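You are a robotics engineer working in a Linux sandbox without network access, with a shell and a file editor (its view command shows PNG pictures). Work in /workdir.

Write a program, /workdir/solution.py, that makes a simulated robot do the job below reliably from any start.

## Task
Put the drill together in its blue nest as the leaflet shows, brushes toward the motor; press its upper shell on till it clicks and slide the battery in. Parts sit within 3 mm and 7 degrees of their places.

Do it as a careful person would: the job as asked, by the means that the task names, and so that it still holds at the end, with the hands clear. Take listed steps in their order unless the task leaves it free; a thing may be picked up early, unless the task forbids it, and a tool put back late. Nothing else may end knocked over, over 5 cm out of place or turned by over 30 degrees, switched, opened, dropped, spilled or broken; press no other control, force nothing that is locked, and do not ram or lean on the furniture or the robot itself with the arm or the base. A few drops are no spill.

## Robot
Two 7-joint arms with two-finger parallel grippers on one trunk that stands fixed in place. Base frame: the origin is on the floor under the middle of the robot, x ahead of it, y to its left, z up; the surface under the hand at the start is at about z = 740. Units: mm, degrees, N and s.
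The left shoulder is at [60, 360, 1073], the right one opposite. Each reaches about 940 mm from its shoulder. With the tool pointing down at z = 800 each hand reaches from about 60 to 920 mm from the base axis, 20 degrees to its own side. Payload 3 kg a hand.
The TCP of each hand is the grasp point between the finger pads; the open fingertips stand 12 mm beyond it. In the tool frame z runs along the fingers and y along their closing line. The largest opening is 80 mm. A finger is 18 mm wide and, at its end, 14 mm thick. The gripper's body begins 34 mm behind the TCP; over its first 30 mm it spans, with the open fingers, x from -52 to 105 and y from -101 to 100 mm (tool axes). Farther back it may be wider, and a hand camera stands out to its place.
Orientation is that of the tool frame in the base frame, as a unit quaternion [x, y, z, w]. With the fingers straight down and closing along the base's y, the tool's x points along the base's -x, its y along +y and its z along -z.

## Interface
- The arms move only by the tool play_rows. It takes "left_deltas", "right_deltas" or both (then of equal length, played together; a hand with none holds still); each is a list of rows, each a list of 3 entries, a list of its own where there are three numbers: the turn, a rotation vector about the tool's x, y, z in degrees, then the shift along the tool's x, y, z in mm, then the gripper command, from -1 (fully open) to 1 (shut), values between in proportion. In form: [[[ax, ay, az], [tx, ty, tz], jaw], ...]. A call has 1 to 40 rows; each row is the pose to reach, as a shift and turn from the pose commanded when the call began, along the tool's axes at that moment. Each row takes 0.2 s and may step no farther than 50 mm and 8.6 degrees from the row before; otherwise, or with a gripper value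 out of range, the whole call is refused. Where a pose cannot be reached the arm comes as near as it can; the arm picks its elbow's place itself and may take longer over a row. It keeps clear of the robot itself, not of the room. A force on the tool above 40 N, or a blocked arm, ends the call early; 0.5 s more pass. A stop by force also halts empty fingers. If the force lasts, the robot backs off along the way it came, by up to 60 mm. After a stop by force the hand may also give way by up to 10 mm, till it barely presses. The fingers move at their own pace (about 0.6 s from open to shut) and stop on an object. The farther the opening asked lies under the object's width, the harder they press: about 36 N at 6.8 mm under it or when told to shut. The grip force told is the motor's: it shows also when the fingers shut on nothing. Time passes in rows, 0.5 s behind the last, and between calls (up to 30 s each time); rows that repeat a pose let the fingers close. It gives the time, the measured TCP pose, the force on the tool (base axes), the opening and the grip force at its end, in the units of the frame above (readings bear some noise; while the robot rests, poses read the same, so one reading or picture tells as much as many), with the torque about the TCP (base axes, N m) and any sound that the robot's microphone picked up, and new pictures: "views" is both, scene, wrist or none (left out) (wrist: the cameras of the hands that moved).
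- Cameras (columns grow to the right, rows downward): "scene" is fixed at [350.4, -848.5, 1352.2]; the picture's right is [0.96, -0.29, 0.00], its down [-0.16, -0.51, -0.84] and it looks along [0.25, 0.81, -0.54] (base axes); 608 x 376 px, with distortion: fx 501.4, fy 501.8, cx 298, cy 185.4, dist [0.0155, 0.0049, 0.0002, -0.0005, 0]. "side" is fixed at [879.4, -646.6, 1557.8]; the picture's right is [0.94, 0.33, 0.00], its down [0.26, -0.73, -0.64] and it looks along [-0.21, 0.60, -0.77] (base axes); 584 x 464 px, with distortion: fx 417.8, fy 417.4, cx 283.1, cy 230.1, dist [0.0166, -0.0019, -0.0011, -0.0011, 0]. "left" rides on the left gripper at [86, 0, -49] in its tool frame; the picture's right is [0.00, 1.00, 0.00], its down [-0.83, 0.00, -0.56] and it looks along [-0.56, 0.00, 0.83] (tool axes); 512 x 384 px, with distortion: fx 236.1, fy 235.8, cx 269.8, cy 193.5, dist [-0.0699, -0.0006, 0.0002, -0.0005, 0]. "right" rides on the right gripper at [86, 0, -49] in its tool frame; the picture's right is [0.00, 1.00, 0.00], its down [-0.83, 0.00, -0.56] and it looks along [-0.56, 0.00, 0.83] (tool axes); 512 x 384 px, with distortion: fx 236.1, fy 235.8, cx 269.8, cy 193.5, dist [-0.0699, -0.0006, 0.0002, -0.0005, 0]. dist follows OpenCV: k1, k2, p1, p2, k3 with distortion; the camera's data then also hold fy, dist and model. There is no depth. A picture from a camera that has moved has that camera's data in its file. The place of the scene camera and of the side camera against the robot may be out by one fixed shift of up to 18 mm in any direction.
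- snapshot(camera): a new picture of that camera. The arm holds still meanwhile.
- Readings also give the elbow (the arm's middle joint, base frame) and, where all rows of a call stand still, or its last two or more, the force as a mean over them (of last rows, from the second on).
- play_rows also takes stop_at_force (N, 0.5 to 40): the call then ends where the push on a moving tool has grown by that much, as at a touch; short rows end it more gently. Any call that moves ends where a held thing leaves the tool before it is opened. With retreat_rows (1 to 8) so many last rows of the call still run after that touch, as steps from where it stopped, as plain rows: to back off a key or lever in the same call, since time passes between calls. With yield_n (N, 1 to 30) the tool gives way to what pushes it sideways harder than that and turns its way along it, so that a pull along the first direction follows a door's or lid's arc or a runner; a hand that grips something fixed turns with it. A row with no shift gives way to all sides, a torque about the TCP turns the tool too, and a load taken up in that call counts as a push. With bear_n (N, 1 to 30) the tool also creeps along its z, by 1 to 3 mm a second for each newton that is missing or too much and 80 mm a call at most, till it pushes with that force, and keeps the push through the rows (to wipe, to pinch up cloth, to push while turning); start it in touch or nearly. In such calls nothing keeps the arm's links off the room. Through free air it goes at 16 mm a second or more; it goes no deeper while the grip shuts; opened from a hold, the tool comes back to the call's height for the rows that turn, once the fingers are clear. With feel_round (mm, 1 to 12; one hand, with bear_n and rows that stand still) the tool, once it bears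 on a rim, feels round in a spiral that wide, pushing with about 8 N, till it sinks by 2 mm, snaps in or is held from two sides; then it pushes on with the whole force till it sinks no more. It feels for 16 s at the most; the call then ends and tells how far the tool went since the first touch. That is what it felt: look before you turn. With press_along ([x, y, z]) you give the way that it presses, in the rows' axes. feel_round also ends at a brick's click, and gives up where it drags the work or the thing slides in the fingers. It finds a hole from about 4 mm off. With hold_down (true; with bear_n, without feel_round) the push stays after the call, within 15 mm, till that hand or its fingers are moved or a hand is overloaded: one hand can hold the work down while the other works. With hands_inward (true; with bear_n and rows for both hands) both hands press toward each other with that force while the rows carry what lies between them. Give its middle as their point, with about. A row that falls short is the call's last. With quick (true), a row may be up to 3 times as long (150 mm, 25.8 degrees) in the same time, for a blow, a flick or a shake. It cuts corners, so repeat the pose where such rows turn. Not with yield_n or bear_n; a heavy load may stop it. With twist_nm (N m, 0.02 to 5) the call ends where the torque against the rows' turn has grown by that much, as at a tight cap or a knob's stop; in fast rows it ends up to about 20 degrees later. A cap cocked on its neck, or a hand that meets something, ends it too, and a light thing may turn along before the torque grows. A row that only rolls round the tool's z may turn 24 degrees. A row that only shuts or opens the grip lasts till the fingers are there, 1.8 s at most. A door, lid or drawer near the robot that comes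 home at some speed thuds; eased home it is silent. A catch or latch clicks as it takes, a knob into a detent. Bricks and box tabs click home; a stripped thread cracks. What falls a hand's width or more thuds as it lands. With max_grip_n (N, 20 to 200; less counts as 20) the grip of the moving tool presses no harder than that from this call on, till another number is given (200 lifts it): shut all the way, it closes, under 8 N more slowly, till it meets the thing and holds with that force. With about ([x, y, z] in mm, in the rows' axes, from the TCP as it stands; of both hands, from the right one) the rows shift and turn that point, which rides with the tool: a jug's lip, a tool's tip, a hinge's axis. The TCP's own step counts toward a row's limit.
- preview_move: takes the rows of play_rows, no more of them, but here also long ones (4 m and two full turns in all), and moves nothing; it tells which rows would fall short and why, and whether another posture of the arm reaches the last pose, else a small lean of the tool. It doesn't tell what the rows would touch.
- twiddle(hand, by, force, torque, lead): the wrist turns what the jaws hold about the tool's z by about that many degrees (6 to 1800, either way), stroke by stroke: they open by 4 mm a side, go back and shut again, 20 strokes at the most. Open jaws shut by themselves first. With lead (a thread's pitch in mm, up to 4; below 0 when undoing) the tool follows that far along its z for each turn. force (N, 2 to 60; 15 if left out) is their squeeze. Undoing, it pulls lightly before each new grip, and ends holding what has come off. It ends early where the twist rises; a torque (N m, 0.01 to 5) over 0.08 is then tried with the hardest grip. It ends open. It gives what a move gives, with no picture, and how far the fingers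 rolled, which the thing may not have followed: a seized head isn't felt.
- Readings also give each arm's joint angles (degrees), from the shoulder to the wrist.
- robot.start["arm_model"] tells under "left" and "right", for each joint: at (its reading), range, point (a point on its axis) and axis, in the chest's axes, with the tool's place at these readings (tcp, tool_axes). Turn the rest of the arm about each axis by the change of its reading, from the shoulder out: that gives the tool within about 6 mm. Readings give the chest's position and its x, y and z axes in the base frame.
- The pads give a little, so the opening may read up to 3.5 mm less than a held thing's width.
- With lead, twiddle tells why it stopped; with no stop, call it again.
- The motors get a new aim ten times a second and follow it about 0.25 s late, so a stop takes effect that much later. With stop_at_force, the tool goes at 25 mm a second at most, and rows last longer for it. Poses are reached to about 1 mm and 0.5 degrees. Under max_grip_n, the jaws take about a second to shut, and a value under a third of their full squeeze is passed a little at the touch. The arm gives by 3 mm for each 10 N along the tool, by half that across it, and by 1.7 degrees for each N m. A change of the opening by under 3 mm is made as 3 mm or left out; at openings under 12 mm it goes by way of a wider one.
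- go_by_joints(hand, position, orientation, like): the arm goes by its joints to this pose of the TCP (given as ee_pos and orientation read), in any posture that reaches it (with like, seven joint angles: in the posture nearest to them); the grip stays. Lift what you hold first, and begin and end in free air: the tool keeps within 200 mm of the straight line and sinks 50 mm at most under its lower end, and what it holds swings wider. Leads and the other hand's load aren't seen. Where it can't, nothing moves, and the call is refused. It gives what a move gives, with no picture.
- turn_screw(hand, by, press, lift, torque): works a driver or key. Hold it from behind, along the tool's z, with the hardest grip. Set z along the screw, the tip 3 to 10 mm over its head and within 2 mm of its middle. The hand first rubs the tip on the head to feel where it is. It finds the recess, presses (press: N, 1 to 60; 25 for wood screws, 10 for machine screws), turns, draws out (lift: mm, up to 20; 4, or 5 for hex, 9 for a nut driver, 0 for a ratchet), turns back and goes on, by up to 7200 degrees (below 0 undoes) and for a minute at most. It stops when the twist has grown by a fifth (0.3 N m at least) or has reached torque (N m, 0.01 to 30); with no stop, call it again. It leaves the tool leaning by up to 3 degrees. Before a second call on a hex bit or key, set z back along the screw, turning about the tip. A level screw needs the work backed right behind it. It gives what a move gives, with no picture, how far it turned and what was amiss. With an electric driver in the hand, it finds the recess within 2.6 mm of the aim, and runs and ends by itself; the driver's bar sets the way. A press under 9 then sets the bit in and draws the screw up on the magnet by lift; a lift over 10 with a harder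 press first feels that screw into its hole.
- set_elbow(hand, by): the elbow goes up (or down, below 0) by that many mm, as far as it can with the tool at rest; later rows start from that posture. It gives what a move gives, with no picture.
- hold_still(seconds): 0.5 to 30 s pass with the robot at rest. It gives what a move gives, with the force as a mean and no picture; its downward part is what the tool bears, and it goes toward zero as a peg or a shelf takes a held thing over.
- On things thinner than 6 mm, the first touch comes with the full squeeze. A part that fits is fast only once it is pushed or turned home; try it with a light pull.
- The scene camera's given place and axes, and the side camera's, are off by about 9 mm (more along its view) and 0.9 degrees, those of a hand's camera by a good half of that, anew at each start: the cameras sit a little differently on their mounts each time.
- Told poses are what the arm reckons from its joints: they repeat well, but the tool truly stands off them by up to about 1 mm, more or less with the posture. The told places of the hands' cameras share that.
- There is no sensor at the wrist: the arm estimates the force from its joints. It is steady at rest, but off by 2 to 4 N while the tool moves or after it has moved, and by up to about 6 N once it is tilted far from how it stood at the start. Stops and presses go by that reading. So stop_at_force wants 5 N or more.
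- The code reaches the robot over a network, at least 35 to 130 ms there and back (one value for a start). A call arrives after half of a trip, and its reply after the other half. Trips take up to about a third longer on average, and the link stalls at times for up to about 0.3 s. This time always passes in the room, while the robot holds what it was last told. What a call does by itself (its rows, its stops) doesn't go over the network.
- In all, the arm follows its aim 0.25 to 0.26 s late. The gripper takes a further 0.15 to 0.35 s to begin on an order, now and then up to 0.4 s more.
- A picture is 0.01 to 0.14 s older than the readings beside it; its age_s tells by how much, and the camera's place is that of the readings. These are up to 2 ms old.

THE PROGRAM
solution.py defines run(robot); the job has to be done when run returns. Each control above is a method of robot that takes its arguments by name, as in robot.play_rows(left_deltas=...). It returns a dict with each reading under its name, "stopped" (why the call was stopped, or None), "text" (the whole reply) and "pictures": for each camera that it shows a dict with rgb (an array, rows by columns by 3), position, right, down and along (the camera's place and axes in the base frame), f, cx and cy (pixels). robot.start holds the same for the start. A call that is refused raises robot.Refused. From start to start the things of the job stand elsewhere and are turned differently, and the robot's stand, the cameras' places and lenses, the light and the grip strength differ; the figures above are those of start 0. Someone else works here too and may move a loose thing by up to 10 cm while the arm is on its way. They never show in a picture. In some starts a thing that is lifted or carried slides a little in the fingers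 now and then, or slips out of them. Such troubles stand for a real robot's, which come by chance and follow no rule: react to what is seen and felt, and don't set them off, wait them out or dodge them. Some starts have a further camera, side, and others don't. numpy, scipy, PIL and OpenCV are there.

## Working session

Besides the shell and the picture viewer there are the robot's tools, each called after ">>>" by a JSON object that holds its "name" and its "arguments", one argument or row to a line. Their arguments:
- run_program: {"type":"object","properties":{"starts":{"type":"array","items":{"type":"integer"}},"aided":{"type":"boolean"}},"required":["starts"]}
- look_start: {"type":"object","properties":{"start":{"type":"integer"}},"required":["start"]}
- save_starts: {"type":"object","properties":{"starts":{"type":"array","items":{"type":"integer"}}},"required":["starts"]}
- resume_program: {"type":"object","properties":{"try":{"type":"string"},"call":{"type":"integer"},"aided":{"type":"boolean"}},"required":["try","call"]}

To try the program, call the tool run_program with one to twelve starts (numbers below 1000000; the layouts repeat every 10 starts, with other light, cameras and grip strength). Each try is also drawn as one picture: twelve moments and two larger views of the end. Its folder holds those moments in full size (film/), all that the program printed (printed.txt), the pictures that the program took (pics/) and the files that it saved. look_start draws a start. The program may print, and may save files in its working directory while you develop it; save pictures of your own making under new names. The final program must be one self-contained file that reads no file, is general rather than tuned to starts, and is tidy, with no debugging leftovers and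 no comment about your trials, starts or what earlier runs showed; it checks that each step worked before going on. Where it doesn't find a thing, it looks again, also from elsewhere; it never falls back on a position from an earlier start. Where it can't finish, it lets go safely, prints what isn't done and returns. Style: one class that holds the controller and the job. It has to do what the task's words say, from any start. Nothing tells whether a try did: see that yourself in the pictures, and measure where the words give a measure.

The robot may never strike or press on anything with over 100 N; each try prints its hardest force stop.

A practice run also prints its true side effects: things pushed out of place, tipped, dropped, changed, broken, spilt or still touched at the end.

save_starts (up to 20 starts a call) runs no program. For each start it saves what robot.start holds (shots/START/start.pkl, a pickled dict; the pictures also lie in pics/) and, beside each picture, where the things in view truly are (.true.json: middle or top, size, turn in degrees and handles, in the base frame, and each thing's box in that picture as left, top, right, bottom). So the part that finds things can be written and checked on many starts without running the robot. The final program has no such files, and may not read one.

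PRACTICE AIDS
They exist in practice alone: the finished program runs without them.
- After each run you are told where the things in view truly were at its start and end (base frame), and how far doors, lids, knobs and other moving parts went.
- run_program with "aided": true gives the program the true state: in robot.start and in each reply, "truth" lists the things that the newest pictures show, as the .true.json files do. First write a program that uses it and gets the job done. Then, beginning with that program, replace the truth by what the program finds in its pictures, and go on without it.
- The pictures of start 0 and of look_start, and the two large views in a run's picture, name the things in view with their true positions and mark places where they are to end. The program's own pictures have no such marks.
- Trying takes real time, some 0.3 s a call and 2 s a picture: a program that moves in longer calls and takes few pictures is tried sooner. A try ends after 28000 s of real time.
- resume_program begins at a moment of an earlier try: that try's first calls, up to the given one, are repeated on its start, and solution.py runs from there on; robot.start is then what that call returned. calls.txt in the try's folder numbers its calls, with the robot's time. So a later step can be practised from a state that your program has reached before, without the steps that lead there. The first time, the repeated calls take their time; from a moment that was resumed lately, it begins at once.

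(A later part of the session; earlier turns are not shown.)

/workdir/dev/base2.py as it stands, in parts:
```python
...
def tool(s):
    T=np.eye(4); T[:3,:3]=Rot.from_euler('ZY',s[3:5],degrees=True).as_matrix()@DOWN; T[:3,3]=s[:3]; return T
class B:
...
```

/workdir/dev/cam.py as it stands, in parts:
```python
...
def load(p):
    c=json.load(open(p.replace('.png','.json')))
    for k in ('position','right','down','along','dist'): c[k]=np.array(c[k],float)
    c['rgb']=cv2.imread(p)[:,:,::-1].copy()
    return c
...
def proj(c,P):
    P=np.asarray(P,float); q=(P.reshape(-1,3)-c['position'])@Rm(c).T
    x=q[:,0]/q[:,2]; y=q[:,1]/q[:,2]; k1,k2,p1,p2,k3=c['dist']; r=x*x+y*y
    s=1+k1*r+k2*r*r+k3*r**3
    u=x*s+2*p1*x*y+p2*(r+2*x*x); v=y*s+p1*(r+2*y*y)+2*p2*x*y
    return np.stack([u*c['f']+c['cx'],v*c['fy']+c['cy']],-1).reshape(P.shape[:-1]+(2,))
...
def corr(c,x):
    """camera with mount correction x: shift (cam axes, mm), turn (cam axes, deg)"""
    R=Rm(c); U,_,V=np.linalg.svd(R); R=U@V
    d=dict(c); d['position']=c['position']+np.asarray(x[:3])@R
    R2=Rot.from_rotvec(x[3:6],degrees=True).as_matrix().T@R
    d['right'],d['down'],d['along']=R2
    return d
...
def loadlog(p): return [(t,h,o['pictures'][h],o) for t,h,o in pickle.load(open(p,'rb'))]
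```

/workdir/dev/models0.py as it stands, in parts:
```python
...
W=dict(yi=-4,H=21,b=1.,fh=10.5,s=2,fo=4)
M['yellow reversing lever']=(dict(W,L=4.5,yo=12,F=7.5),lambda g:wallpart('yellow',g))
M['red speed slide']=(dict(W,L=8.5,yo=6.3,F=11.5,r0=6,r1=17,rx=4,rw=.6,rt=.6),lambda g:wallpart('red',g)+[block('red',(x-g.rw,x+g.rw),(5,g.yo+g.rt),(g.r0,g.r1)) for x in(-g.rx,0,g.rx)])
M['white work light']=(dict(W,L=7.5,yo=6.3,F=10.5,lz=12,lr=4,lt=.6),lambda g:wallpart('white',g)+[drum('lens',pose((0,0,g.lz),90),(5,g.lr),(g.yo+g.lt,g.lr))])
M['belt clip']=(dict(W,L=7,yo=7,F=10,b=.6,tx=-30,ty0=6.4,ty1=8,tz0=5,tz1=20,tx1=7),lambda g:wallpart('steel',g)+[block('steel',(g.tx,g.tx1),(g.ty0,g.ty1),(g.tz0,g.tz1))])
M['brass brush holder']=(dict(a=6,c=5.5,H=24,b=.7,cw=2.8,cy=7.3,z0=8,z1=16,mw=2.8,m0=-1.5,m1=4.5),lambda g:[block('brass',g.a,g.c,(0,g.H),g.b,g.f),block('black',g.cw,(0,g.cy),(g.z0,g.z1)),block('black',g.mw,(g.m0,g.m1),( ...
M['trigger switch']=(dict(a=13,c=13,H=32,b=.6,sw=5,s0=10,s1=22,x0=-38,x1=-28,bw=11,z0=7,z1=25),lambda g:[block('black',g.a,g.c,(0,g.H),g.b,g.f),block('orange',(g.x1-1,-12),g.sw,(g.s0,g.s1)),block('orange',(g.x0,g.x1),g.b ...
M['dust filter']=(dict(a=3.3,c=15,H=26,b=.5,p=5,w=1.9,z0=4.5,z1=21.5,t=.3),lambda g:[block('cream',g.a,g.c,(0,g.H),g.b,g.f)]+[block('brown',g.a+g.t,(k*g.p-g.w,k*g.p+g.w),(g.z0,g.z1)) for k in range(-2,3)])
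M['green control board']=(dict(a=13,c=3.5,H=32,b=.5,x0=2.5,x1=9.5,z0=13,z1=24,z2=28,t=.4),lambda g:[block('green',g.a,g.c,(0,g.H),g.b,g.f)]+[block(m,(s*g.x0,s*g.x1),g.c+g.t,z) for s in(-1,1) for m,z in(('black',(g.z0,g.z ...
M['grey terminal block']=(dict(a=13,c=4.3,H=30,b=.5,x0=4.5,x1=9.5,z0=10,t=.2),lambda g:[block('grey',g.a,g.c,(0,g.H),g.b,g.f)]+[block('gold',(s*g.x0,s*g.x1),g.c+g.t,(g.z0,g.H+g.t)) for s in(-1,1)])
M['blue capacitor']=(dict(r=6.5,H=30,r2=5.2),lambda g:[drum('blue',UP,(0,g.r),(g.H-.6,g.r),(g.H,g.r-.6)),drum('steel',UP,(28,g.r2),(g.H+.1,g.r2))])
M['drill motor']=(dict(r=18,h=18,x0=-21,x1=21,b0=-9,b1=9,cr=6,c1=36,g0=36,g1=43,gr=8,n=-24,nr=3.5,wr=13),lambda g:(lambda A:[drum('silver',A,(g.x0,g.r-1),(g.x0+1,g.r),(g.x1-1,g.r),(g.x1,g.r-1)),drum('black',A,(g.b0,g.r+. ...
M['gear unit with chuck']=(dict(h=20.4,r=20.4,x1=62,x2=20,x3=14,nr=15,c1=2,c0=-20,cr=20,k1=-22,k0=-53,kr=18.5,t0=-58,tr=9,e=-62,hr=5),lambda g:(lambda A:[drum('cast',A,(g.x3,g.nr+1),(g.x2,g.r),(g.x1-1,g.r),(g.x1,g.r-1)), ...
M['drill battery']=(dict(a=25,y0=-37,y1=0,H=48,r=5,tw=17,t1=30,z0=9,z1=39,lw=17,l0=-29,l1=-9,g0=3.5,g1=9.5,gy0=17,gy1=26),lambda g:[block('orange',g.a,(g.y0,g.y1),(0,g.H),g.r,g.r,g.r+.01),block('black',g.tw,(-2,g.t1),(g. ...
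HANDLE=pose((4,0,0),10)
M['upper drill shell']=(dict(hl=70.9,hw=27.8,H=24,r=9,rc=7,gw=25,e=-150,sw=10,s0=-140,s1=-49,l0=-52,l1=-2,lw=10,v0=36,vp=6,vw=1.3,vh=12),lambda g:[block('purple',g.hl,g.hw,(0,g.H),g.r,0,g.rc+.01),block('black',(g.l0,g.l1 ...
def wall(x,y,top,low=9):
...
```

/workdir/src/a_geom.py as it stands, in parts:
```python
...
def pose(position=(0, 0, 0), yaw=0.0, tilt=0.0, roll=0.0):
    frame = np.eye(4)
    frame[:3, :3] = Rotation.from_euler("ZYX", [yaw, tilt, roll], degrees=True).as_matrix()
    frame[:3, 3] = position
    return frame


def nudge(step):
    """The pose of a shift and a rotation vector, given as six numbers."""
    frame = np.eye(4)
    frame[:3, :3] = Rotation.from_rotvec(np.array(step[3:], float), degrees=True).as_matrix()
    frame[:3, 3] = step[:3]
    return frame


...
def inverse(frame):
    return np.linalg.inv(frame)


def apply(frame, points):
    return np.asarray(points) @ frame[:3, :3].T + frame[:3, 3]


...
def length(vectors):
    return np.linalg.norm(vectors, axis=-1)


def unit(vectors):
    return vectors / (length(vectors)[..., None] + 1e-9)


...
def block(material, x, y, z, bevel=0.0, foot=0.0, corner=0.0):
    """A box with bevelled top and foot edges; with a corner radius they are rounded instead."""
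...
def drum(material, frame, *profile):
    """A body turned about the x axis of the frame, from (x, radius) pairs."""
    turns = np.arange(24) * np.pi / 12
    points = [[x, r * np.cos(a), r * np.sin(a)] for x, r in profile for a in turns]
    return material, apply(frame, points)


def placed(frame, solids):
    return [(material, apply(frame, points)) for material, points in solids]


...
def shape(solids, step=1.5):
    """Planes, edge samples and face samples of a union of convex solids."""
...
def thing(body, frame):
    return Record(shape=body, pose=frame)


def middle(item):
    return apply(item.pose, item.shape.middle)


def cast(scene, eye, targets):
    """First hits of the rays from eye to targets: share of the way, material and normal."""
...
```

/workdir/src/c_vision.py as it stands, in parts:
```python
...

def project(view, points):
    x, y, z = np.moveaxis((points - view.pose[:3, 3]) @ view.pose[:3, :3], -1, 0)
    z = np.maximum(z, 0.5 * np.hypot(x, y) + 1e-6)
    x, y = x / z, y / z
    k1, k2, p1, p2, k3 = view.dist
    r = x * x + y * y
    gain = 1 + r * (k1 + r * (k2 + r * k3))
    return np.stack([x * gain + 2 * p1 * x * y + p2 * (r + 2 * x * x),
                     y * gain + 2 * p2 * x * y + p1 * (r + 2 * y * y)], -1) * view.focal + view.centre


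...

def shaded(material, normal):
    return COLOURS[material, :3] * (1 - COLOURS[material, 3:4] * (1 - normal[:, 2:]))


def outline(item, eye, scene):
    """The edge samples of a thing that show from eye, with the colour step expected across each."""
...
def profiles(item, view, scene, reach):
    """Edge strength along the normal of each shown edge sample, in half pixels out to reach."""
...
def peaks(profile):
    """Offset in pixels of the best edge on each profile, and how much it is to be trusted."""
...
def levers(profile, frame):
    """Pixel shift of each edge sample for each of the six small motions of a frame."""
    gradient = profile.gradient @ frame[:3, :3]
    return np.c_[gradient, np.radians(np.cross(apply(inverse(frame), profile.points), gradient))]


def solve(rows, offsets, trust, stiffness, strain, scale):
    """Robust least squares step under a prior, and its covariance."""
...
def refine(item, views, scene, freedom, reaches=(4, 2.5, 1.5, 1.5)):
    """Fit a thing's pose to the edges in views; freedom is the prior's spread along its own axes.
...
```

View /workdir/pics/m.png

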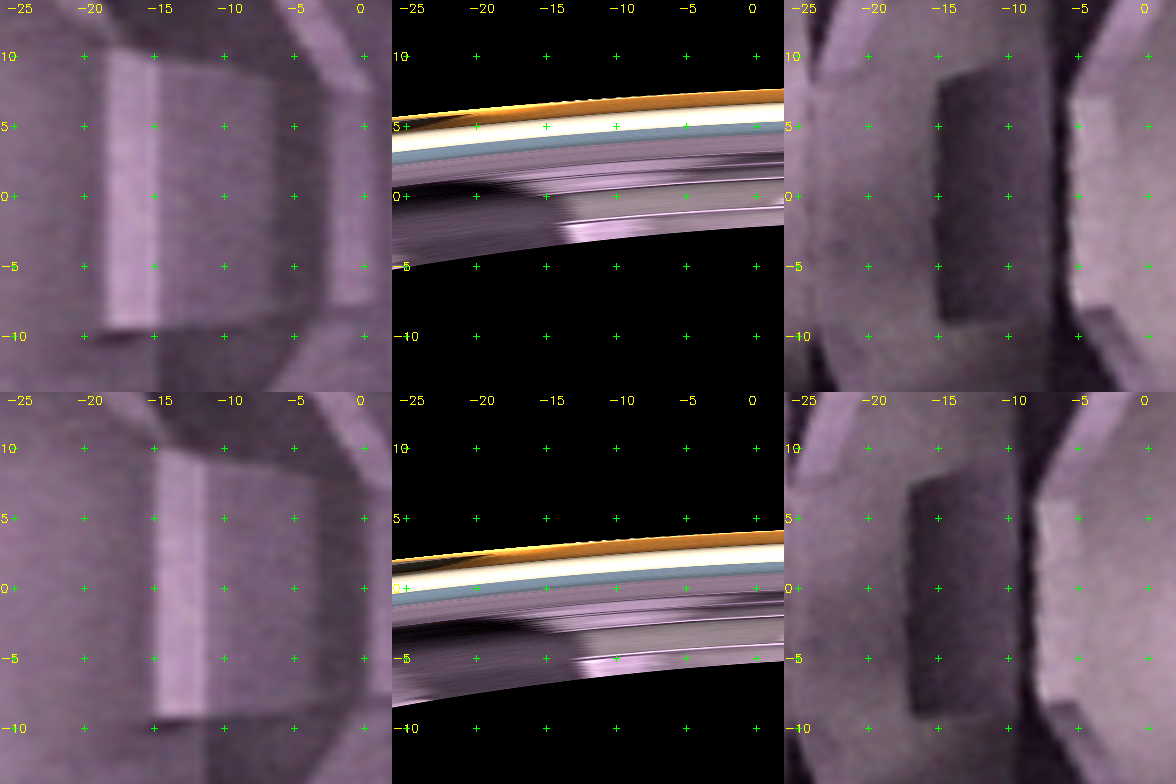

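```bash
cd /workdir; cat > src/b_models.py <<'E'

# ---------------------------------------------------------------- models

# Colour of each material against the table's, and how much darker its upright faces are.
PALETTE = {
    "table": (1.0, 1.0, 1.0, 0.2),
    "plate": (0.45, 0.65, 0.9, 0.2),
    "rim": (0.85, 0.68, 1.0, 0.6),
    "floor": (0.4, 0.32, 0.48, 0.2),
    "purple": (0.85, 0.7, 1.1, 0.2),
    "paper": (1.3, 1.3, 1.3, 0.2),
    "black": (0.25, 0.25, 0.28, 0.2),
    "steel": (0.9, 0.9, 0.9, 0.2),
    "silver": (1.1, 1.1, 1.1, 0.2),
    "grey": (1.0, 1.0, 1.05, 0.2),
    "white": (1.4, 1.4, 1.4, 0.2),
    "cream": (1.2, 1.15, 1.0, 0.2),
    "brown": (0.45, 0.3, 0.2, 0.2),
    "lens": (1.3, 1.2, 0.5, 0.2),
    "yellow": (1.3, 1.1, 0.15, 0.2),
    "brass": (0.9, 0.65, 0.2, 0.2),
    "gold": (1.1, 0.85, 0.3, 0.2),
    "orange": (1.4, 0.9, 0.25, 0.2),
    "copper": (1.2, 0.6, 0.25, 0.2),
    "red": (1.3, 0.3, 0.3, 0.2),
    "green": (0.4, 0.9, 0.45, 0.2),
    "blue": (0.3, 0.4, 1.0, 0.2),
}
MATERIAL = {name: index for index, name in enumerate(PALETTE)}
COLOURS = np.array(list(PALETTE.values()))

# The shell's frame lies on the table under the middle of the barrel, x toward the filter.
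HANDLE = pose((4, 0, 0), 10)
RIM = 30.0
SIDES = (-1, 1)


def wall(x, y, top=RIM):
    return [block("rim", x, y, (9, top))]


def pocket(x, y, a, b, top):
    return [solid for s in SIDES for solid in
            wall((x + s * a, x + s * (a - 1.1)), (y - b, y + b), top)
            + wall((x - a + 1.1, x + a - 1.1), (y + s * b, y + s * (b - 1.1)), top)]


def bend(x, y, first, last):
    return [("rim", np.array([(x + r * np.cos(a), y + r * np.sin(a), z) for r, n in ((7, 5), (4, 2))
                              for a in np.radians(np.linspace(first, last, n)) for z in (12, RIM)]))]


def notched(*stations):
    """Stretches of wall between stations with their heights: full and notched by turns."""
    return [(pair, 19.2 if i % 2 else RIM) for i, pair in enumerate(zip(stations, stations[1:]))]


def lower_shell():
    barrel = [block("floor", 68, 25, (6, 9))] + wall((67.9, 70.9), 21) + wall((36, 63.9), (-28, -25))
    barrel += pocket(61.8, 0, 5.5, 17.5, 26.6)
    for x, top in notched(-63.9, -50, -32, 63.9):
        barrel += wall(x, (25, 28), top)
    for x, top in notched(-63.9, -59, -43, -19):
        barrel += wall(x, (-28, -25), top)
    handle = [block("floor", 22, (-149, -20), (6, 9.05))]
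    for y, top in notched(-30, -32.4, -42.4, -52.4, -64.4, -144.2):
        handle += wall((-25, -22), y, top)
    for y, top in notched(-38, -127.8, -143):
        handle += wall((22, 25), y, top)
    for y, a, b in ((-58.4, 15.5, 15.5), (-81.9, 9, 9), (-97.15, 15.5, 6.76), (-109.85, 15.5, 7)):
        handle += pocket(0, y, a, b, 23.4)
    for s in SIDES:
        barrel += wall((-70.9, -67.9), (16.5 * s, 21 * s)) + pocket(40.9, 15.5 * s, 8.5, 8, 25.4)
        barrel += bend(63.9, 21 * s, 0, 90 * s) + bend(-63.9, 21 * s, 180, 180 - 90 * s)
        for x, y in ((-20.6, 22.85), (-2.6, 20.3), (23.4, 20.3)):
            barrel += wall((x - 1.6, x + 1.6), (y * s, 25 * s), RIM - 0.05)
        handle += bend(18 * s, -144.2, 90 * s - 90, 3 * s - 90)
    body = shape(barrel + placed(HANDLE, handle), 3)
    body.edges = body.edges[(body.edges[:, [8, 11]].max(1) > 0.9) & (body.edges[:, 2] > 15)]
    return body


def upper_shell():
    vents = [block("black", (x - 1.1, x + 1.1), 11.8, (20, 24.1)) for x in (36, 42, 48, 54)]
    handle = [block("purple", 24.9, (-151, 0), (0, 23.98), 11.3, corner=7),
              block("black", 10.9, (-137.9, -49.4), (20, 24.1), corner=10.8)]
    return [block("purple", 70.8, 27.9, (0, 24), 11.3, corner=7),
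            block("black", (-52, -2.1), 9.9, (20, 24.1))] + vents + placed(HANDLE, handle)


def wall_part(material, half, outer):
    """A part whose flanges straddle the shell's wall; its y points out of the shell."""
    return [block(material, half, (-4.35, outer), (0.4, 21), 1.3)] + [
        block(material, half + 2.9, (1.95 * s, 4.3 * s), (0.4, 9.6)) for s in SIDES]


def motor():
    axis = pose((0, 0, 18.1))
    return [drum("silver", axis, (-21.3, 16.8), (-20.3, 17.8), (19.9, 17.8), (20.9, 16.8)),
            drum("black", axis, (-9.1, 17.9), (8.7, 17.9)), drum("steel", axis, (-23.7, 3.7), (-19, 3.7)),
            drum("copper", axis, (19, 14.9), (21, 14.9)), drum("copper", axis, (20, 6.6), (35.3, 6.6)),
            drum("steel", axis, (36.5, 8.3), (43.8, 8.3))]


def gear_unit():
    axis = pose((0, 0, 20.7))
    return [drum("steel", axis, (13.9, 17.1), (18, 20.6), (59.9, 20.6), (60.9, 19.6)),
            drum("steel", axis, (-5, 16.1), (18, 16.1)), drum("black", axis, (55, 5.5), (61, 5.5)),
            drum("black", axis, (-20.1, 19.1), (-19.1, 20.1), (1, 20.1), (2, 19.1)),
            drum("black", axis, (-25, 15), (-15, 15)),
            drum("black", axis, (-52.8, 15.7), (-49.8, 18.7), (-21.8, 18.7)),
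            drum("steel", axis, (-56, 9), (-52.3, 14)), drum("steel", axis, (-62.6, 3), (-55, 4))]


def kind(name, solids, seats, grips, symmetry=360):
    """A sort of part. A grip is (x, y, z of the TCP, closing direction, width, weight against it)."""
    body = shape(solids)
    if body.radius > 40:
        body = shape(solids, 3)
    return Record(name=name, shape=body, seats=seats, grips=grips, symmetry=symmetry)


def kinds():
    """The parts in the leaflet's order; seats are poses in the shell's frame."""
    upright = pose(tilt=-90)
    return [
        kind("brush holder",
             [block("brass", 6, 5.5, (0, 24), 0.6, 1), block("black", 2.8, (0, 7.7), (8.3, 15.9)),
              block("black", 2.9, (-0.9, 5.1), (20, 24.1))],
             [pose((40.9, 15.5 * s, 18), 90 + 90 * s) for s in SIDES],
             [(0, 0, 25, 0, 12, 0)]),
        kind("dust filter",
             [block("cream", 3.5, 15, (0, 26), 0.8, 1)]
             + [block("brown", 3.55, (y - 1.85, y + 1.85), (4.2, 21.8)) for y in range(-10, 11, 5)],
             [pose((61.8, 0, 17))], [(0, 0, 26, 90, 30, 0), (0, 0, 29.5, 0, 7, 1)], 180),
        kind("reversing lever", wall_part("yellow", 4.45, 11.3),
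             [HANDLE @ pose((-23.5, -37.4, 19.2), 90)], [(0, 3.5, 23.8, 0, 9, 0), (0, 3.5, 23.8, 90, 15.6, 1)]),
        kind("work light",
             wall_part("white", 7.5, 6.4) + [drum("lens", pose((0, 0, 12), 90), (5, 4.5), (6.9, 4.5))],
             [pose((-51, -26.5, 19.2), 180)], [(0, 1, 23.8, 90, 11, 0), (0, 1, 23.8, 0, 15, 1)]),
        kind("speed slide",
             wall_part("red", 8.5, 6.4) + [block("red", (x - 0.5, x + 0.5), (5, 7), (6, 18)) for x in (-4, 0, 4)],
             [pose((-41, 26.5, 19.2))], [(0, 1, 23.8, 90, 11, 0), (0, 1, 23.8, 0, 17, 1)]),
        kind("belt clip", wall_part("steel", 7, 7.4) + [block("steel", (-29.8, 6.8), (5.6, 7.5), (7.2, 19.6))],
             [HANDLE @ pose((23.5, -135.4, 19.2), -90)], [(0, 1.5, 23.8, 90, 12, 0)]),
        kind("motor", motor(), [pose((11, 0, 11.9))], [(0, 0, 26.5, 90, 36, 0)]),
        kind("gear unit", gear_unit(), [pose((-75.3, 0, 9.3))], [(-10, 0, 23.2, 90, 40, 0)]),
        kind("terminal block",
             [block("grey", 13, 4.5, (0, 30), 1, 1)]
             + [block("gold", (4.55 * s, 9.45 * s), 4.6, (12.2, 30.05)) for s in SIDES],
             [HANDLE @ pose((0, -109.85, 15))], [(0, 0, 28, 90, 9, 0), (0, 0, 28, 0, 26, 1)], 180),
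        kind("control board",
             [block("green", 13, 4.2, (0, 32), 0.7, 1)]
             + [block(material, (2.65 * s, 9.35 * s), 4.35, z) for s in SIDES
                for material, z in (("black", (13, 24.6)), ("steel", (24.6, 29.3)))],
             [HANDLE @ pose((0, -97.15, 14))], [(0, 3.5 * s, 29, 0, 26, 0) for s in SIDES], 180),
        kind("capacitor",
             [drum("blue", upright, (0, 6.45), (29.4, 6.45), (30, 5.85)),
              drum("steel", upright, (28, 5.15), (30.1, 5.15))],
             [HANDLE @ pose((0, -81.9, 15))], [(0, 1.5, 28, 0, 13, 0)], 15),
        kind("trigger switch",
             [block("black", 12.95, 12.95, (0, 32), 0.6, 1.2), block("orange", (-28, -12), 5.55, (10.7, 21.5)),
              block("orange", (-36.9, -27), 12.9, (8.1, 24.9))],
             [HANDLE @ pose((0, -58.4, 14))], [(0, 0, 37.6, 0, 26, 0)]),
        kind("upper shell", upper_shell(), [pose((0, 0, RIM))],
             [(*apply(HANDLE, (0, -85, 14.5)), 10, 50, 0)]),
        kind("battery",
             [block("orange", 24.8, (-35.1, 0), (0, 48), 5, 5, 5.1), block("black", 16.9, (-2, 31.5), (9.2, 39.1)),
              block("black", 16.8, (-27.5, -7.9), (45, 48.1))]
             + [block("gold", (3.85 * s, 10.1 * s), (18.4, 27.7), (35, 39.2)) for s in SIDES],
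             [HANDLE @ pose((0, -151.5, 6))], [(0, -17.5, 32, 0, 50, 0)]),
    ]


def nest_plate():
    """The blue plate with its label and chuck rest, in the shell's frame."""
    return shape([block("plate", (-143.6, 86.4), (-189.5, 43.5), (0, 6)),
                  block("paper", (-126.9, -42.9), (-148, -123.8), (5, 6.5)),
                  block("paper", (-125.7, -111.7), 12, (5, 11))], 5)


def leaflet():
    """The tent card; its x runs from the foot of the printed face to the back."""
    face = pose(tilt=-LEAN)
    lines = [block("black", (x - 0.3, x + 0.3), 205, (0, 0.1)) for x in LINES]
    lines += [block("black", (LINES[0], LINES[-1]), (y - 0.3, y + 0.3), (0, 0.1)) for y in range(-205, 206, 82)]
    sides = [("paper", np.array([(x, y, z) for y in (-209, 209) for x, z in ((2, 0), (130, 0), (130, 175))], float))]
    return shape(placed(face, [block("paper", (0, 327), 210, (-1, 0))] + lines) + sides, 10)


LEAN = 54
LINES = (5, 100, 195, 290)


def hand_parts():
    """In the tool's frame: the gripper's body with its camera, and the finger on the side of +y."""
    body = [("white", np.array([(a * x, b * 101, z) for x, z in ((21, -34), (33, -64), (33, -115))
                                for a in SIDES for b in SIDES], float)),
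            block("black", (-54, 0), 20, (-88, -43)), block("black", (0, 80), 12, (-88, -56)),
            block("black", (72, 109), 20, (-88, -44)), block("white", 46, 92, (-165, -110)),
            block("white", 70, 70, (-290, -165))]
    knuckle = np.array([(9 * s, y, z) for s in SIDES for y, z in
                        ((0, 0), (14, 0), (0, -36), (27, -22), (27, -36))], float)
    return shape(body, 8), shape([block("black", 9, (0, 14), (-6, 11.5)), ("white", knuckle)], 3)

E
python3 - <<'E'
s=open('/workdir/src/c_vision.py').read()
i=s.index('def project(');j=s.index('def shaded(')
s=s[:i]+'''def straighten(picture):
    """A picture without lens distortion, coloured against the table, with its valid pixels."""
    rows, columns = picture["rgb"].shape[:2]
    lens = np.array([[picture["f"], 0, picture["cx"]], [0, picture.get("fy", picture["f"]), picture["cy"]], [0, 0, 1]])
    wide = lens + [[0, 0, 40], [0, 0, 24], [0, 0, 0]]
    source, _ = cv2.initUndistortRectifyMap(lens, np.array(picture.get("dist", np.zeros(5)), float), None, wide,
                                            (columns + 80, rows + 24), cv2.CV_32FC2)
    image = cv2.remap(picture["rgb"].astype(np.float32), source, None, cv2.INTER_CUBIC, None, cv2.BORDER_REPLICATE)
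    spots = picture["rgb"][:2 * rows // 3:4, ::4].reshape(-1, 3) + 1.0
    tint = np.log(spots[:, ::2] / spots[:, 1:2])
    plain = (length(tint - (0.05, -0.12)) < 0.16) & (spots[:, 1] > 60)
    image /= np.median(spots[plain] if plain.sum() > 100 else spots, axis=0)
    axes = Rotation.from_matrix(np.array([picture["right"], picture["down"], picture["along"]]).T)
    return Record(image=np.maximum(image, 0), valid=((source > 3) & (source < (columns - 4, rows - 4))).all(2),
                  focal=wide[[0, 1], [0, 1]], centre=wide[:2, 2], maps=None,
                  told=nudge(np.r_[picture["position"], axes.as_rotvec(degrees=True)]))


def project(view, points):
    local = (points - view.pose[:3, 3]) @ view.pose[:3, :3]
    return local[..., :2] / np.maximum(local[..., 2:], 1e-3) * view.focal + view.centre


def rays(view, pixels):
    return np.c_[(pixels - view.centre) / view.focal, np.ones(len(pixels))] @ view.pose[:3, :3].T


def sample(image, pixels):
    """Interpolated picture values at a two-dimensional array of pixels."""
    return cv2.remap(image, pixels.astype(np.float32), None, cv2.INTER_LINEAR, borderMode=cv2.BORDER_REPLICATE)


def flat_index(view, pixels):
    """Index of the nearest pixel; what lies outside falls on the invalid border."""
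    rows, columns = view.valid.shape
    return (np.clip(pixels[..., 1] + 0.5, 0, rows - 1).astype(np.int32) * columns
            + np.clip(pixels[..., 0] + 0.5, 0, columns - 1).astype(np.int32))


def in_frame(view, pixels):
    return view.valid.ravel()[flat_index(view, pixels)]


'''+s[j:]
open('/workdir/src/c_vision.py','w').write(s)
E
cat > dev/lib.py <<'E'
import sys,pickle,time,glob,os; sys.path.insert(0,'/workdir/dev')
for f in sorted(glob.glob('/workdir/src/[a-d]_*.py')): exec(open(f).read())
np.set_printoptions(suppress=True,linewidth=170,precision=2)
import cam
NAMES={'brass brush holder':'brush holder','dust filter':'dust filter','yellow reversing lever':'reversing lever','white work light':'work light','red speed slide':'speed slide','belt clip':'belt clip','drill motor':'motor','gear unit with chuck':'gear unit','grey terminal block':'terminal block','green control board':'control board','blue capacitor':'capacitor','trigger switch':'trigger switch','upper drill shell':'upper shell','drill battery':'battery'}
KINDS={k.name:k for k in kinds()}; LOWER=lower_shell(); PLATE=nest_plate(); LEAF=leaflet(); BODY,FINGER=hand_parts()
table=thing(shape([block('table',(250,1100),(-900,600),(700,740))],200),np.eye(4))
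MOUNT=np.array([[0,-.8270,-.5622,85.8],[1,0,0,0],[0,-.5622,.8270,-48.7],[0,0,0,1]])
def truepose(t,body): return pose((*t['centre'][:2],740),t['yaw'])@pose((*-body.middle[:2],0))
def mkview(c,x=np.zeros(6),gap=80):
    v=straighten(c); v.pose=v.told@nudge(x); v.tool=v.told@inverse(MOUNT)
    v.near=[thing(FINGER,v.tool@pose(yaw=a)@pose((0,gap/2,0))) for a in(0,180)]; return v
def rgb(v): return np.clip(v.image[:,:,::-1]*150,0,255).astype(np.uint8)
def overlay(it,v,scene,half,n=250,dots=True,text=''):
    c=middle(it); d=unit(c-v.pose[:3,3]); r=unit(np.cross(d,[0,0,1.])); dn=np.cross(d,r); g=np.mgrid[-1:1:n*1j,-1:1:n*1j]*half
    im=cv2.remap(rgb(v),project(v,c+g[1][...,None]*r+g[0][...,None]*dn).astype(np.float32),None,cv2.INTER_CUBIC)
    if dots:
        e=outline(it,v.pose[:3,3],[it]+scene+v.near); q=e.points-v.pose[:3,3]; q=q/(q@d)[:,None]*length(c-v.pose[:3,3])
        for a,b,s in zip(q@r,q@dn,e.step): cv2.circle(im,(int((a/half+1)*(n-1)*2),int((b/half+1)*(n-1)*2)),3,(0,255,0) if s.any() else (255,255,0),-1,cv2.LINE_AA,2)
    if text: cv2.putText(im,text,(2,12),0,.42,(0,0,255),1)
    return im
def draw(v,its,scene=[]):
    im=rgb(v).copy()
    for it in its:
        for p in project(v,outline(it,v.pose[:3,3],its+scene).points): cv2.circle(im,tuple(np.int32(np.clip(p*4,-9999,9999))),3,(0,255,0),-1,cv2.LINE_AA,2)
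    return im
def sheet(ims,n,name='m'):
    ims=list(ims)+[ims[0]*0]*(-len(ims)%n); cv2.imwrite(f'/workdir/pics/{name}.png',np.vstack([np.hstack(ims[i:i+n]) for i in range(0,len(ims),n)]))
def calib(vs,T,reaches=(12,8,5,3,2,1.5)):
    x=np.zeros(6); it=thing(PLATE,T); sh=thing(LOWER,T)
    for reach in reaches:
        rows=[];O=[]
        for v in vs:
            v.pose=v.told@nudge(x)
            for k,t in enumerate((it,sh)):
                p=profiles(t,v,[it,sh,table]+v.near,reach)
                if not p: continue
                L=levers(p,t.pose); rows.append(np.c_[-levers(p,v.pose),L,L*(k==0)]); O.append(peaks(p))
        rows=np.concatenate(rows); o,t=np.concatenate(O,1)
        st,cov=solve(rows,o,t,1/np.array([5,5,5,1,1,1]+[5,5,.01,.01,.01,.5]+[.3,.3,.01,.01,.01,.1])**2,np.r_[x,np.zeros(6),six(inverse(sh.pose)@it.pose)],reach/4)
        x=six(nudge(x)@nudge(st[:6])); it.pose=it.pose@nudge(st[6:12]+st[12:]); sh.pose=sh.pose@nudge(st[6:12])
    for v in vs: v.pose=v.told@nudge(x)
    return x,it,sh,np.median(abs(o-rows@st)[t>.5]),np.sqrt(np.diag(cov))
E
cat > dev/t10.py <<'E'
exec(open('dev/lib.py').read())
OUT={}
for s in range(10):
    L=cam.loadlog(f'runs/008_start{s}/log.pkl'); tr={}
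    for t,h,c,o in L:
        for x in o['truth']: tr.setdefault(x['name'],x)
    c0=tr['lower drill shell']['centre']
    for h in HANDS:
        t0=time.time()
        vs=[mkview(c,gap=o['state'][h+'_finger_gap']) for t,hh,c,o in L if hh==h]
        x,it,sh,res,sd=calib(vs[3:],pose((c0[0]+61.5,c0[1],740),-90)); OUT[s,h]=x,sh.pose
        E=[];B=[]
        for v,(t,hh,c,o) in zip(vs[3:],[l for l in L if l[1]==h][3:]):
            a=thing(LOWER,sh.pose.copy()); sup,sp=refine(a,[v],[it,table],np.array([2,2,2,.01,.01,.01]),(2,1.5))
            if sp[:3].max()<.2: E.append(a.pose[:3,3]-sh.pose[:3,3])
            B.append(v.tool[:3,3]-o['state'][h+'_ee_pos'])
        print(s,h[0],x,six(sh.pose)[[0,1,5]],six(inverse(sh.pose)@it.pose)[[0,1,5]],'%.2f'%res,'jit',np.std(E,0),'b',np.mean(B,0),'%.0fs'%(time.time()-t0))
print(sd)
pickle.dump(OUT,open('dev/cal8.pkl','wb'))
E
export OMP_NUM_THREADS=1 OPENBLAS_NUM_THREADS=1; time python3 dev/t10.py
```

```text
0 r [-2.53  1.43 -0.33 -0.21  0.5  -0.27] [698.51 -83.61 -89.86] [0.1  0.04 0.01] 0.33 jit [0.1  0.11 0.16] b [ 0.15 -0.26  0.13] 2s
0 l [-3.01  2.77 -2.8  -0.62 -0.18 -0.22] [699.12 -83.08 -89.99] [ 0.16  0.09 -0.09] 0.46 jit [0.32 0.08 0.28] b [ 0.04  0.88 -0.12] 2s
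1 r [-2.34  2.37 -3.99 -0.09 -0.21 -0.32] [ 749.78 -134.18  -89.89] [ 0.14  0.   -0.06] 0.33 jit [0.1  0.14 0.19] b [ 0.34 -0.25  0.15] 2s
1 l [-0.65  0.98  5.15 -0.03  0.35  0.53] [ 748.78 -133.21  -90.04] [ 0.21  0.14 -0.01] 0.38 jit [0.11 0.11 0.02] b [-0.07  1.24 -0.15] 2s
2 r [ 0.47  1.46 -7.74  0.08 -0.32  0.44] [699.21 -84.95 -90.03] [ 0.09  0.15 -0.03] 0.34 jit [0.2  0.14 0.14] b [-0.05 -0.41  0.02] 2s
2 l [-4.17  1.15 -5.71 -0.27  0.02 -0.48] [700.17 -83.22 -89.94] [-0.08 -0.07 -0.07] 0.35 jit [0.14 0.13 0.33] b [ 0.92  0.57 -0.27] 3s
3 r [ 4.29 -0.58 -0.84  0.22  0.03  0.08] [699.61 -83.46 -89.97] [ 0.01  0.05 -0.01] 0.36 jit [0.1  0.17 0.22] b [0.3  0.29 0.07] 2s
3 l [-1.19 -0.06 -7.1   0.15  0.37  0.  ] [698.16 -83.14 -89.94] [ 0.07 -0.19 -0.08] 0.33 jit [0.13 0.09 0.33] b [-1.    0.5  -0.09] 2s
4 r [ 4.19  0.79  0.83 -0.15  0.08 -0.14] [ 699.44 -133.79  -89.91] [ 0.08 -0.12 -0.01] 0.40 jit [0.2  0.15 0.24] b [ 0.34 -0.23 -0.05] 2s
4 l [-1.37 -0.68 -8.01 -0.41 -0.13  0.31] [ 699.41 -132.11  -89.88] [ 0.05  0.13 -0.06] 0.35 jit [0.12 0.07 0.08] b [ 0.22  1.39 -0.17] 3s
5 r [ 7.2   3.2  -0.67  0.2   0.03  0.17] [698.87 -82.88 -90.03] [-0.09  0.11  0.08] 0.37 jit [0.12 0.08 0.24] b [0.32 0.06 0.06] 3s
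5 l [ 0.63 -2.3   6.05  0.49 -0.62 -0.28] [699.31 -82.06 -89.86] [ 0.2  -0.   -0.09] 0.42 jit [0.12 0.2  0.24] b [-0.62  1.24 -0.17] 2s
6 r [ 3.54  4.9   0.24 -0.06  0.31  0.27] [698.38 -83.82 -89.9 ] [ 0.1  -0.08 -0.04] 0.37 jit [0.12 0.11 0.16] b [-0.48 -0.16 -0.06] 2s
6 l [ 2.85 -2.95  1.03 -0.58  0.02  0.09] [699.62 -85.05 -89.98] [ 0.09  0.09 -0.06] 0.32 jit [0.11 0.15 0.12] b [ 0.69 -1.01 -0.26] 3s
7 r [-2.26  0.28 -0.04 -0.08  0.07 -0.19] [699.05  16.81 -89.98] [ 0.32  0.01 -0.02] 0.31 jit [0.14 0.16 0.21] b [-0.07  0.36  0.07] 3s
7 l [ 0.38 -2.75 -4.89 -0.05 -0.2  -0.14] [698.71  15.41 -89.87] [ 0.24 -0.01 -0.1 ] 0.40 jit [0.12 0.13 0.13] b [-1.08 -0.35 -0.18] 3s
8 r [-3.76  1.07 -0.64 -0.1   0.21  0.16] [699.02 -84.34 -89.99] [ 0.18  0.02 -0.  ] 0.43 jit [0.15 0.1  0.27] b [ 0.22 -0.44  0.03] 2s
8 l [ 2.9  -1.84 -1.14 -0.31  0.4   0.22] [699.52 -82.71 -89.93] [ 0.15  0.03 -0.05] 0.40 jit [0.14 0.41 0.45] b [ 0.51  1.01 -0.09] 2s
9 r [ 4.07  3.17 11.57 -0.09  0.16 -0.4 ] [698.37 -84.   -89.98] [ 0.28 -0.18 -0.08] 0.30 jit [0.05 0.14 0.17] b [-0.57 -0.14  0.16] 2s
9 l [-0.14 -3.88 -6.18 -0.6   0.2  -0.01] [699.53 -85.35 -89.94] [ 0.16  0.11 -0.1 ] 0.53 jit [0.09 0.15 0.39] b [ 0.56 -1.32 -0.11] 3s
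[0.04 0.04 0.03 0.01 0.01 0.01 0.02 0.02 0.01 0.01 0.01 0.02 0.04 0.03 0.01 0.01 0.01 0.02]
real	0m48.790s
user	0m49.106s
sys	0m1.141s
```

```bash
cd /workdir; cat > dev/t11.py <<'E'
exec(open('dev/lib.py').read())
C=pickle.load(open('dev/cal8.pkl','rb'))
R={}
for s in range(0,10):
    L=cam.loadlog(f'runs/008_start{s}/log.pkl')
    for h in HANDS:
      LL=[l for l in L if l[1]==h][3:]
      vs=[mkview(c,gap=o['state'][h+'_finger_gap']) for t,hh,c,o in LL]
      for mode in (0,1,2):
        for v,(t,hh,c,o) in zip(vs,LL):
            T=v.tool.copy()
            if mode>=1: T[:3,3]=o['state'][h+'_ee_pos']
            if mode==2: T[:3,:3]=Rotation.from_quat(o['state'][h+'_orientation']).as_matrix()
            v.told=T@MOUNT
        x,it,sh,res,sd=calib(vs,C[s,h][1],(12,6,3,2,1.5))
        for v in vs[3:]:
            a=thing(LOWER,sh.pose.copy()); sup,sp=refine(a,[v],[it,table],np.array([2,2,2,.01,.01,.5]),(2,1.5))
            R.setdefault(mode,[]).append(six(inverse(sh.pose)@a.pose)[[0,1,2,5]])
for m in R: print(m,np.sqrt(np.mean(np.square(R[m]),0)),np.median(np.abs(R[m]),0))
E
export OMP_NUM_THREADS=1 OPENBLAS_NUM_THREADS=1; time python3 dev/t11.py
```

```text
0 [0.32 0.21 0.42 0.09] [0.12 0.09 0.16 0.03]
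1 [0.26 0.23 0.37 0.07] [0.1  0.1  0.16 0.03]
2 [0.27 0.27 0.38 0.07] [0.1  0.11 0.18 0.04]
real	1m49.764s
user	1m49.632s
sys	0m1.133s
```

```bash
cd /workdir; cat >> dev/lib.py <<'E'
def data8(s):
    C=pickle.load(open('/workdir/dev/cal8.pkl','rb')); L=cam.loadlog(f'/workdir/runs/008_start{s}/log.pkl'); tr=[]
    for t,h,c,o in L:
        for x in o['truth']:
            if not any(y['name']==x['name'] and length(np.subtract(y['centre'],x['centre']))<15 for y in tr): tr.append(x)
    vs=[mkview(c,C[s,h][0],o['state'][h+'_finger_gap']) for t,h,c,o in L if t=='over']
    parts=[Record(kind=KINDS[NAMES[t['name']]],shape=KINDS[NAMES[t['name']]].shape,pose=truepose(t,KINDS[NAMES[t['name']]].shape)) for t in tr if t['name'] in NAMES]
    leaf=[t for t in tr if 'leaflet' in t['name']][0]
    return vs,parts,[thing(LOWER,C[s,'right'][1]),thing(PLATE,C[s,'right'][1])],leaf
E
cat > dev/t12.py <<'E'
exec(open('dev/lib.py').read())
S={}
for s in range(10):
    vs,parts,nest,leaf=data8(s)
    if len(parts)!=15: print(s,len(parts))
    for p in parts+nest:
        for v in vs:
            eye=v.pose[:3,3]
            if length(eye-middle(p))>290: continue
            f=p.shape.faces[::(1 if len(p.shape.faces)<600 else 5)]; P=apply(p.pose,f[:,:3]); n=f[:,3:6]@p.pose[:3,:3].T; uv=project(v,P)
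            ok=(dot(n,unit(eye-P))>.3)&in_frame(v,uv)
            if not ok.any(): continue
            P,uv,f,n=P[ok],uv[ok],f[ok],n[ok]; ok=np.ones(len(P),bool)
            for d in np.r_[np.eye(3),-np.eye(3)]*1.0:
                sh,m,_=cast(parts+nest+v.near+[table],eye,P+d); ok&=(m==f[:,7])&(sh>.97)
            col=sample(v.image,uv[None])[0]
            for m in np.unique(f[ok,7]):
                k=ok&(f[:,7]==m); S.setdefault((list(PALETTE)[int(m)],p.kind.name if hasattr(p,'kind') else 'nest'),[]).append(np.c_[col[k],n[k,2]][np.random.permutation(k.sum())[:15]])
    for v in vs:
        P=np.c_[np.random.uniform((380,-420),(810,230),(300,2)),np.full(300,740.)]; uv=project(v,P); ok=in_frame(v,uv)&(cast(parts+nest+v.near+[table],v.pose[:3,3],P)[1]==0)
        S.setdefault(('table',''),[]).append(np.c_[sample(v.image,uv[None])[0],np.ones(300)][ok])
for k in sorted(S):
    a=np.concatenate(S[k]); l=np.log(a[:,:3]+.08); t=np.c_[l[:,0]-l[:,1],l[:,2]-l[:,1],l.mean(1)]
    q=np.percentile(t,[10,50,90],axis=0); up=a[:,3]>.7
    print(k,len(a),'top',np.median(a[up,:3],0) if up.any() else '','side',np.median(a[~up,:3],0) if (~up).any() else '','tint',q[1],'sd',(q[2]-q[0])/2.56)
E
export OMP_NUM_THREADS=1 OPENBLAS_NUM_THREADS=1; time python3 dev/t12.py
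```

```text
('black', 'battery') 459 top [0.49 0.51 0.47] side [0.26 0.26 0.26] tint [ 0.    0.01 -0.85] sd [0.04 0.04 0.6 ]
('black', 'brush holder') 249 top [0.44 0.4  0.32] side [0.21 0.19 0.15] tint [ 0.06 -0.12 -0.96] sd [0.07 0.15 0.68]
('black', 'control board') 179 top  side [0.2  0.23 0.21] tint [-0.07 -0.07 -1.24] sd [0.09 0.09 0.15]
('black', 'gear unit') 342 top [0.33 0.33 0.33] side [0.28 0.28 0.28] tint [ 0.    0.02 -0.95] sd [0.02 0.03 0.41]
('black', 'motor') 330 top [0.34 0.34 0.36] side [0.27 0.27 0.29] tint [-0.    0.03 -0.93] sd [0.02 0.03 0.54]
('black', 'trigger switch') 473 top [0.46 0.46 0.45] side [0.25 0.25 0.24] tint [ 0.    0.02 -0.75] sd [0.04 0.06 0.64]
('black', 'upper shell') 303 top [0.35 0.35 0.36] side  tint [ 0.01  0.03 -0.84] sd [0.02 0.03 0.42]
('blue', 'capacitor') 390 top [0.55 0.63 0.96] side [0.28 0.36 0.65] tint [-0.15  0.44 -0.71] sd [0.11 0.24 0.53]
('brass', 'brush holder') 736 top [0.93 0.76 0.46] side [0.73 0.58 0.27] tint [ 0.19 -0.56 -0.49] sd [0.09 0.3  0.44]
('brown', 'dust filter') 200 top  side [0.47 0.43 0.36] tint [ 0.08 -0.12 -0.69] sd [0.07 0.09 0.58]
('copper', 'motor') 157 top [0.78 0.39 0.16] side [0.62 0.34 0.16] tint [ 0.57 -0.67 -0.82] sd [0.27 0.36 0.59]
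('cream', 'dust filter') 430 top [1.23 1.22 1.18] side [0.84 0.83 0.78] tint [ 0.01 -0.04  0.14] sd [0.02 0.04 0.32]
('floor', 'nest') 540 top [0.59 0.53 0.7 ] side [0.16 0.2  0.27] tint [ 0.1   0.26 -0.39] sd [0.03 0.04 0.36]
('gold', 'battery') 28 top [0.87 0.73 0.42] side  tint [ 0.16 -0.43 -0.29] sd [0.08 0.24 0.39]
('gold', 'terminal block') 277 top [0.94 0.79 0.46] side [0.72 0.57 0.31] tint [ 0.18 -0.47 -0.4 ] sd [0.09 0.27 0.32]
('green', 'control board') 315 top [0.41 0.64 0.46] side [0.25 0.4  0.27] tint [-0.36 -0.3  -0.79] sd [0.15 0.14 0.37]
('grey', 'terminal block') 366 top [0.93 0.94 0.97] side [0.52 0.52 0.53] tint [-0.01  0.03 -0.28] sd [0.02 0.03 0.4 ]
('lens', 'work light') 77 top  side [1.14 1.1  0.82] tint [ 0.04 -0.27  0.1 ] sd [0.03 0.17 0.21]
('orange', 'battery') 410 top [1.1  0.85 0.39] side [0.89 0.66 0.28] tint [ 0.32 -0.57 -0.33] sd [0.15 0.33 0.48]
('orange', 'trigger switch') 454 top [1.28 0.95 0.49] side [0.89 0.61 0.3 ] tint [ 0.31 -0.54 -0.19] sd [0.15 0.36 0.46]
('paper', 'nest') 312 top [0.96 0.95 1.  ] side [1.33 1.33 1.29] tint [0.   0.   0.05] sd [0.1  0.12 0.33]
('plate', 'nest') 555 top [0.48 0.6  0.78] side  tint [-0.18  0.23 -0.35] sd [0.11 0.03 0.35]
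('purple', 'upper shell') 345 top [0.82 0.72 0.97] side [0.56 0.5  0.68] tint [ 0.1   0.26 -0.16] sd [0.04 0.1  0.29]
('red', 'speed slide') 390 top [1.05 0.38 0.36] side [0.62 0.23 0.21] tint [ 0.8  -0.05 -0.68] sd [0.43 0.05 0.51]
('rim', 'nest') 486 top [0.64 0.57 0.76] side [0.34 0.31 0.42] tint [ 0.1   0.27 -0.73] sd [0.05 0.05 0.51]
('silver', 'motor') 332 top [0.89 0.89 0.88] side [0.66 0.66 0.65] tint [-0.   -0.01 -0.17] sd [0.02 0.02 0.3 ]
('steel', 'belt clip') 493 top [0.99 1.01 1.02] side [0.64 0.65 0.61] tint [-0.   -0.02 -0.11] sd [0.01 0.03 0.38]
('steel', 'capacitor') 359 top [0.89 0.92 1.02] side  tint [-0.01  0.02  0.04] sd [0.02 0.08 0.26]
('steel', 'control board') 54 top  side [0.52 0.56 0.53] tint [-0.04 -0.05 -0.48] sd [0.05 0.05 0.38]
('steel', 'gear unit') 345 top [0.98 1.   1.  ] side [0.71 0.72 0.71] tint [-0.01  0.   -0.13] sd [0.01 0.02 0.27]
('steel', 'motor') 157 top [0.6  0.6  0.63] side [0.51 0.51 0.54] tint [-0.    0.04 -0.46] sd [0.06 0.04 0.43]
('table', '') 15924 top [1.06 1.06 1.07] side  tint [-0.    0.01  0.14] sd [0.01 0.09 0.25]
('white', 'work light') 362 top [1.32 1.34 1.39] side [0.98 1.   0.98] tint [-0.    0.01  0.21] sd [0.01 0.03 0.35]
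('yellow', 'reversing lever') 473 top [1.25 1.15 0.56] side [0.83 0.7  0.26] tint [ 0.14 -0.72 -0.25] sd [0.07 0.44 0.4 ]
real	0m13.894s
user	0m13.764s
sys	0m1.034s
```

```bash
cd /workdir; cat > dev/t13.py <<'E'
exec(open('dev/lib.py').read())
for s in range(10):
    vs,parts,nest,leaf=data8(s); L=[l for l in cam.loadlog(f'runs/008_start{s}/log.pkl')]; C=pickle.load(open('dev/cal8.pkl','rb'))
    for hand in HANDS:
        out=[]
        for t,h,c,o in L:
            if h!=hand: continue
            cc=cam.corr(c,C[s,h][0]); v=mkview(c,C[s,h][0],o['state'][h+'_finger_gap'])
            P=np.c_[np.random.uniform((380,-420),(810,230),(1500,2)),np.full(1500,740.)]; uv=cam.proj(cc,P); ok=in_frame(v,project(v,P))&(cast(parts+nest+v.near+[table],v.pose[:3,3],P)[1]==0)
            col=sample(c['rgb'].astype(np.float32),uv[ok][None])[0]+1; tt=np.log(col[:,::2]/col[:,1:2])
            out.append([*np.median(tt,0)*100,np.median(col[:,1]),*(np.subtract(*np.percentile(tt,[90,10],axis=0))/2.56*100)])
        out=np.array(out); print(s,hand[0],'r',out[:,0].round().astype(int),'b',out[:,1].round().astype(int),'g',out[:,2].round().astype(int),'sd',out[:,3:].mean(0))
E
export OMP_NUM_THREADS=1 OPENBLAS_NUM_THREADS=1; time python3 dev/t13.py
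```

```text
0 r r [7 7 8 8 7 7 7 7 7 7] b [-11 -11  -9  -9 -11 -11 -10 -11 -11 -10] g [174 155 156 139 159 171 161 149 169 170] sd [1.12 2.35]
0 l r [6 6 6 6 6 6 6 5 5 6] b [-10 -10 -12  -9 -11 -11 -11 -10 -10 -10] g [175 144 138 150 150 161 156 175 182 160] sd [1.9  3.34]
1 r r [5 6 4 6 5 5 6 5 5 5] b [-13 -14 -16 -11 -13 -14 -13 -13 -14 -13] g [137 121 129 130 133 130 122 122 121 148] sd [1.3  1.91]
1 l r [6 6 4 4 6 6 6 6 6 6] b [-13 -13 -12 -11 -14 -13 -13 -14 -13 -13] g [147 151  99 104 132 151 142 132 157 155] sd [2.37 3.38]
2 r r [3 3 1 3 3 3 3 3 3 3] b [-13 -13 -10 -11 -13 -13 -12 -12 -12 -12] g [178 166 179 154 142 168 169 145 168 172] sd [1.61 2.59]
2 l r [10 10 11 11 11 10 10 10 10 10] b [-17 -17 -14 -16 -17 -17 -17 -17 -17 -17] g [177 160 137 161 137 175 180 186 177 183] sd [2.6  4.26]
3 r r [6 6 7 6 6 6 6 6 6 6] b [-13 -14 -13 -12 -13 -13 -13 -13 -13 -13] g [193 155 159 171 174 180 202 158 175 165] sd [0.92 2.14]
3 l r [4 4 5 4 4 4 4 4 4 4] b [-12 -13 -13 -12 -13 -13 -12 -12 -12 -12] g [207 198 144 181 165 207 206 234 232 224] sd [2.12 4.43]
4 r r [-5 -5 -5 -5 -5 -5 -5 -5 -5 -5] b [-4 -4 -1 -4 -4 -4 -4 -4 -4 -4] g [189 170 134 140 168 172 155 167 166 158] sd [1.01 1.68]
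4 l r [-4 -4 -5 -4 -4 -4 -4 -4 -4 -4] b [-5 -5 -6 -6 -6 -6 -6 -5 -5 -5] g [170 186 155 175 165 165 167 178 189 161] sd [1.74 2.92]
5 r r [4 4 4 5 4 4 4 4 4 4] b [-14 -14 -13 -14 -14 -14 -14 -14 -14 -14] g [153 136 116 122 146 158 159 134 144 150] sd [1.26 2.68]
5 l r [4 4 7 4 4 4 4 4 4 5] b [-13 -13 -13 -11 -13 -13 -13 -12 -12 -13] g [128 146  98 121 103 137 127 143 157 126] sd [3.35 5.89]
6 r r [4 3 3 4 3 3 3 3 3 3] b [-8 -8 -6 -8 -8 -8 -8 -8 -8 -8] g [174 183 168 179 178 188 176 166 163 167] sd [1.09 1.81]
6 l r [5 4 4 5 4 4 5 4 4 4] b [ -9 -10 -12 -10 -11 -10 -10 -10  -9 -10] g [175 157 138 146 134 193 164 184 198 160] sd [2.24 4.34]
7 r r [1 1 0 2 1 1 1 1 1 1] b [-9 -9 -7 -9 -9 -9 -8 -7 -8 -9] g [155 134 119 122 137 151 153 138 142 145] sd [1.59 3.01]
7 l r [2 2 2 2 2 2 2 2 2 2] b [-11 -12 -10 -10 -11 -12 -12 -11 -11 -11] g [166 122 101  89 137 149 132 157 159 133] sd [1.93 3.17]
8 r r [1 1 1 1 1 1 1 1 1 1] b [-7 -7 -5 -6 -7 -7 -7 -7 -7 -7] g [174 168 138 144 161 174 160 164 161 157] sd [1.07 3.5 ]
8 l r [6 6 6 7 6 6 6 6 6 6] b [ -9  -8 -10  -8  -9  -9  -9  -8  -8  -9] g [171 172 153 147 150 176 161 180 192 157] sd [2.4  4.49]
9 r r [-3 -2 -2 -2 -3 -3 -3 -3 -3 -3] b [-5 -6 -3 -4 -5 -6 -5 -6 -6 -5] g [151 142 122 125 123 140 135 134 139 146] sd [1.95 2.89]
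9 l r [0 0 0 1 0 0 0 0 0 0] b [-7 -7 -7 -7 -8 -7 -7 -7 -7 -7] g [145 123 112 127 112 138 145 134 141 130] sd [2.06 3.42]
real	0m16.935s
user	0m18.062s
sys	0m1.391s
```

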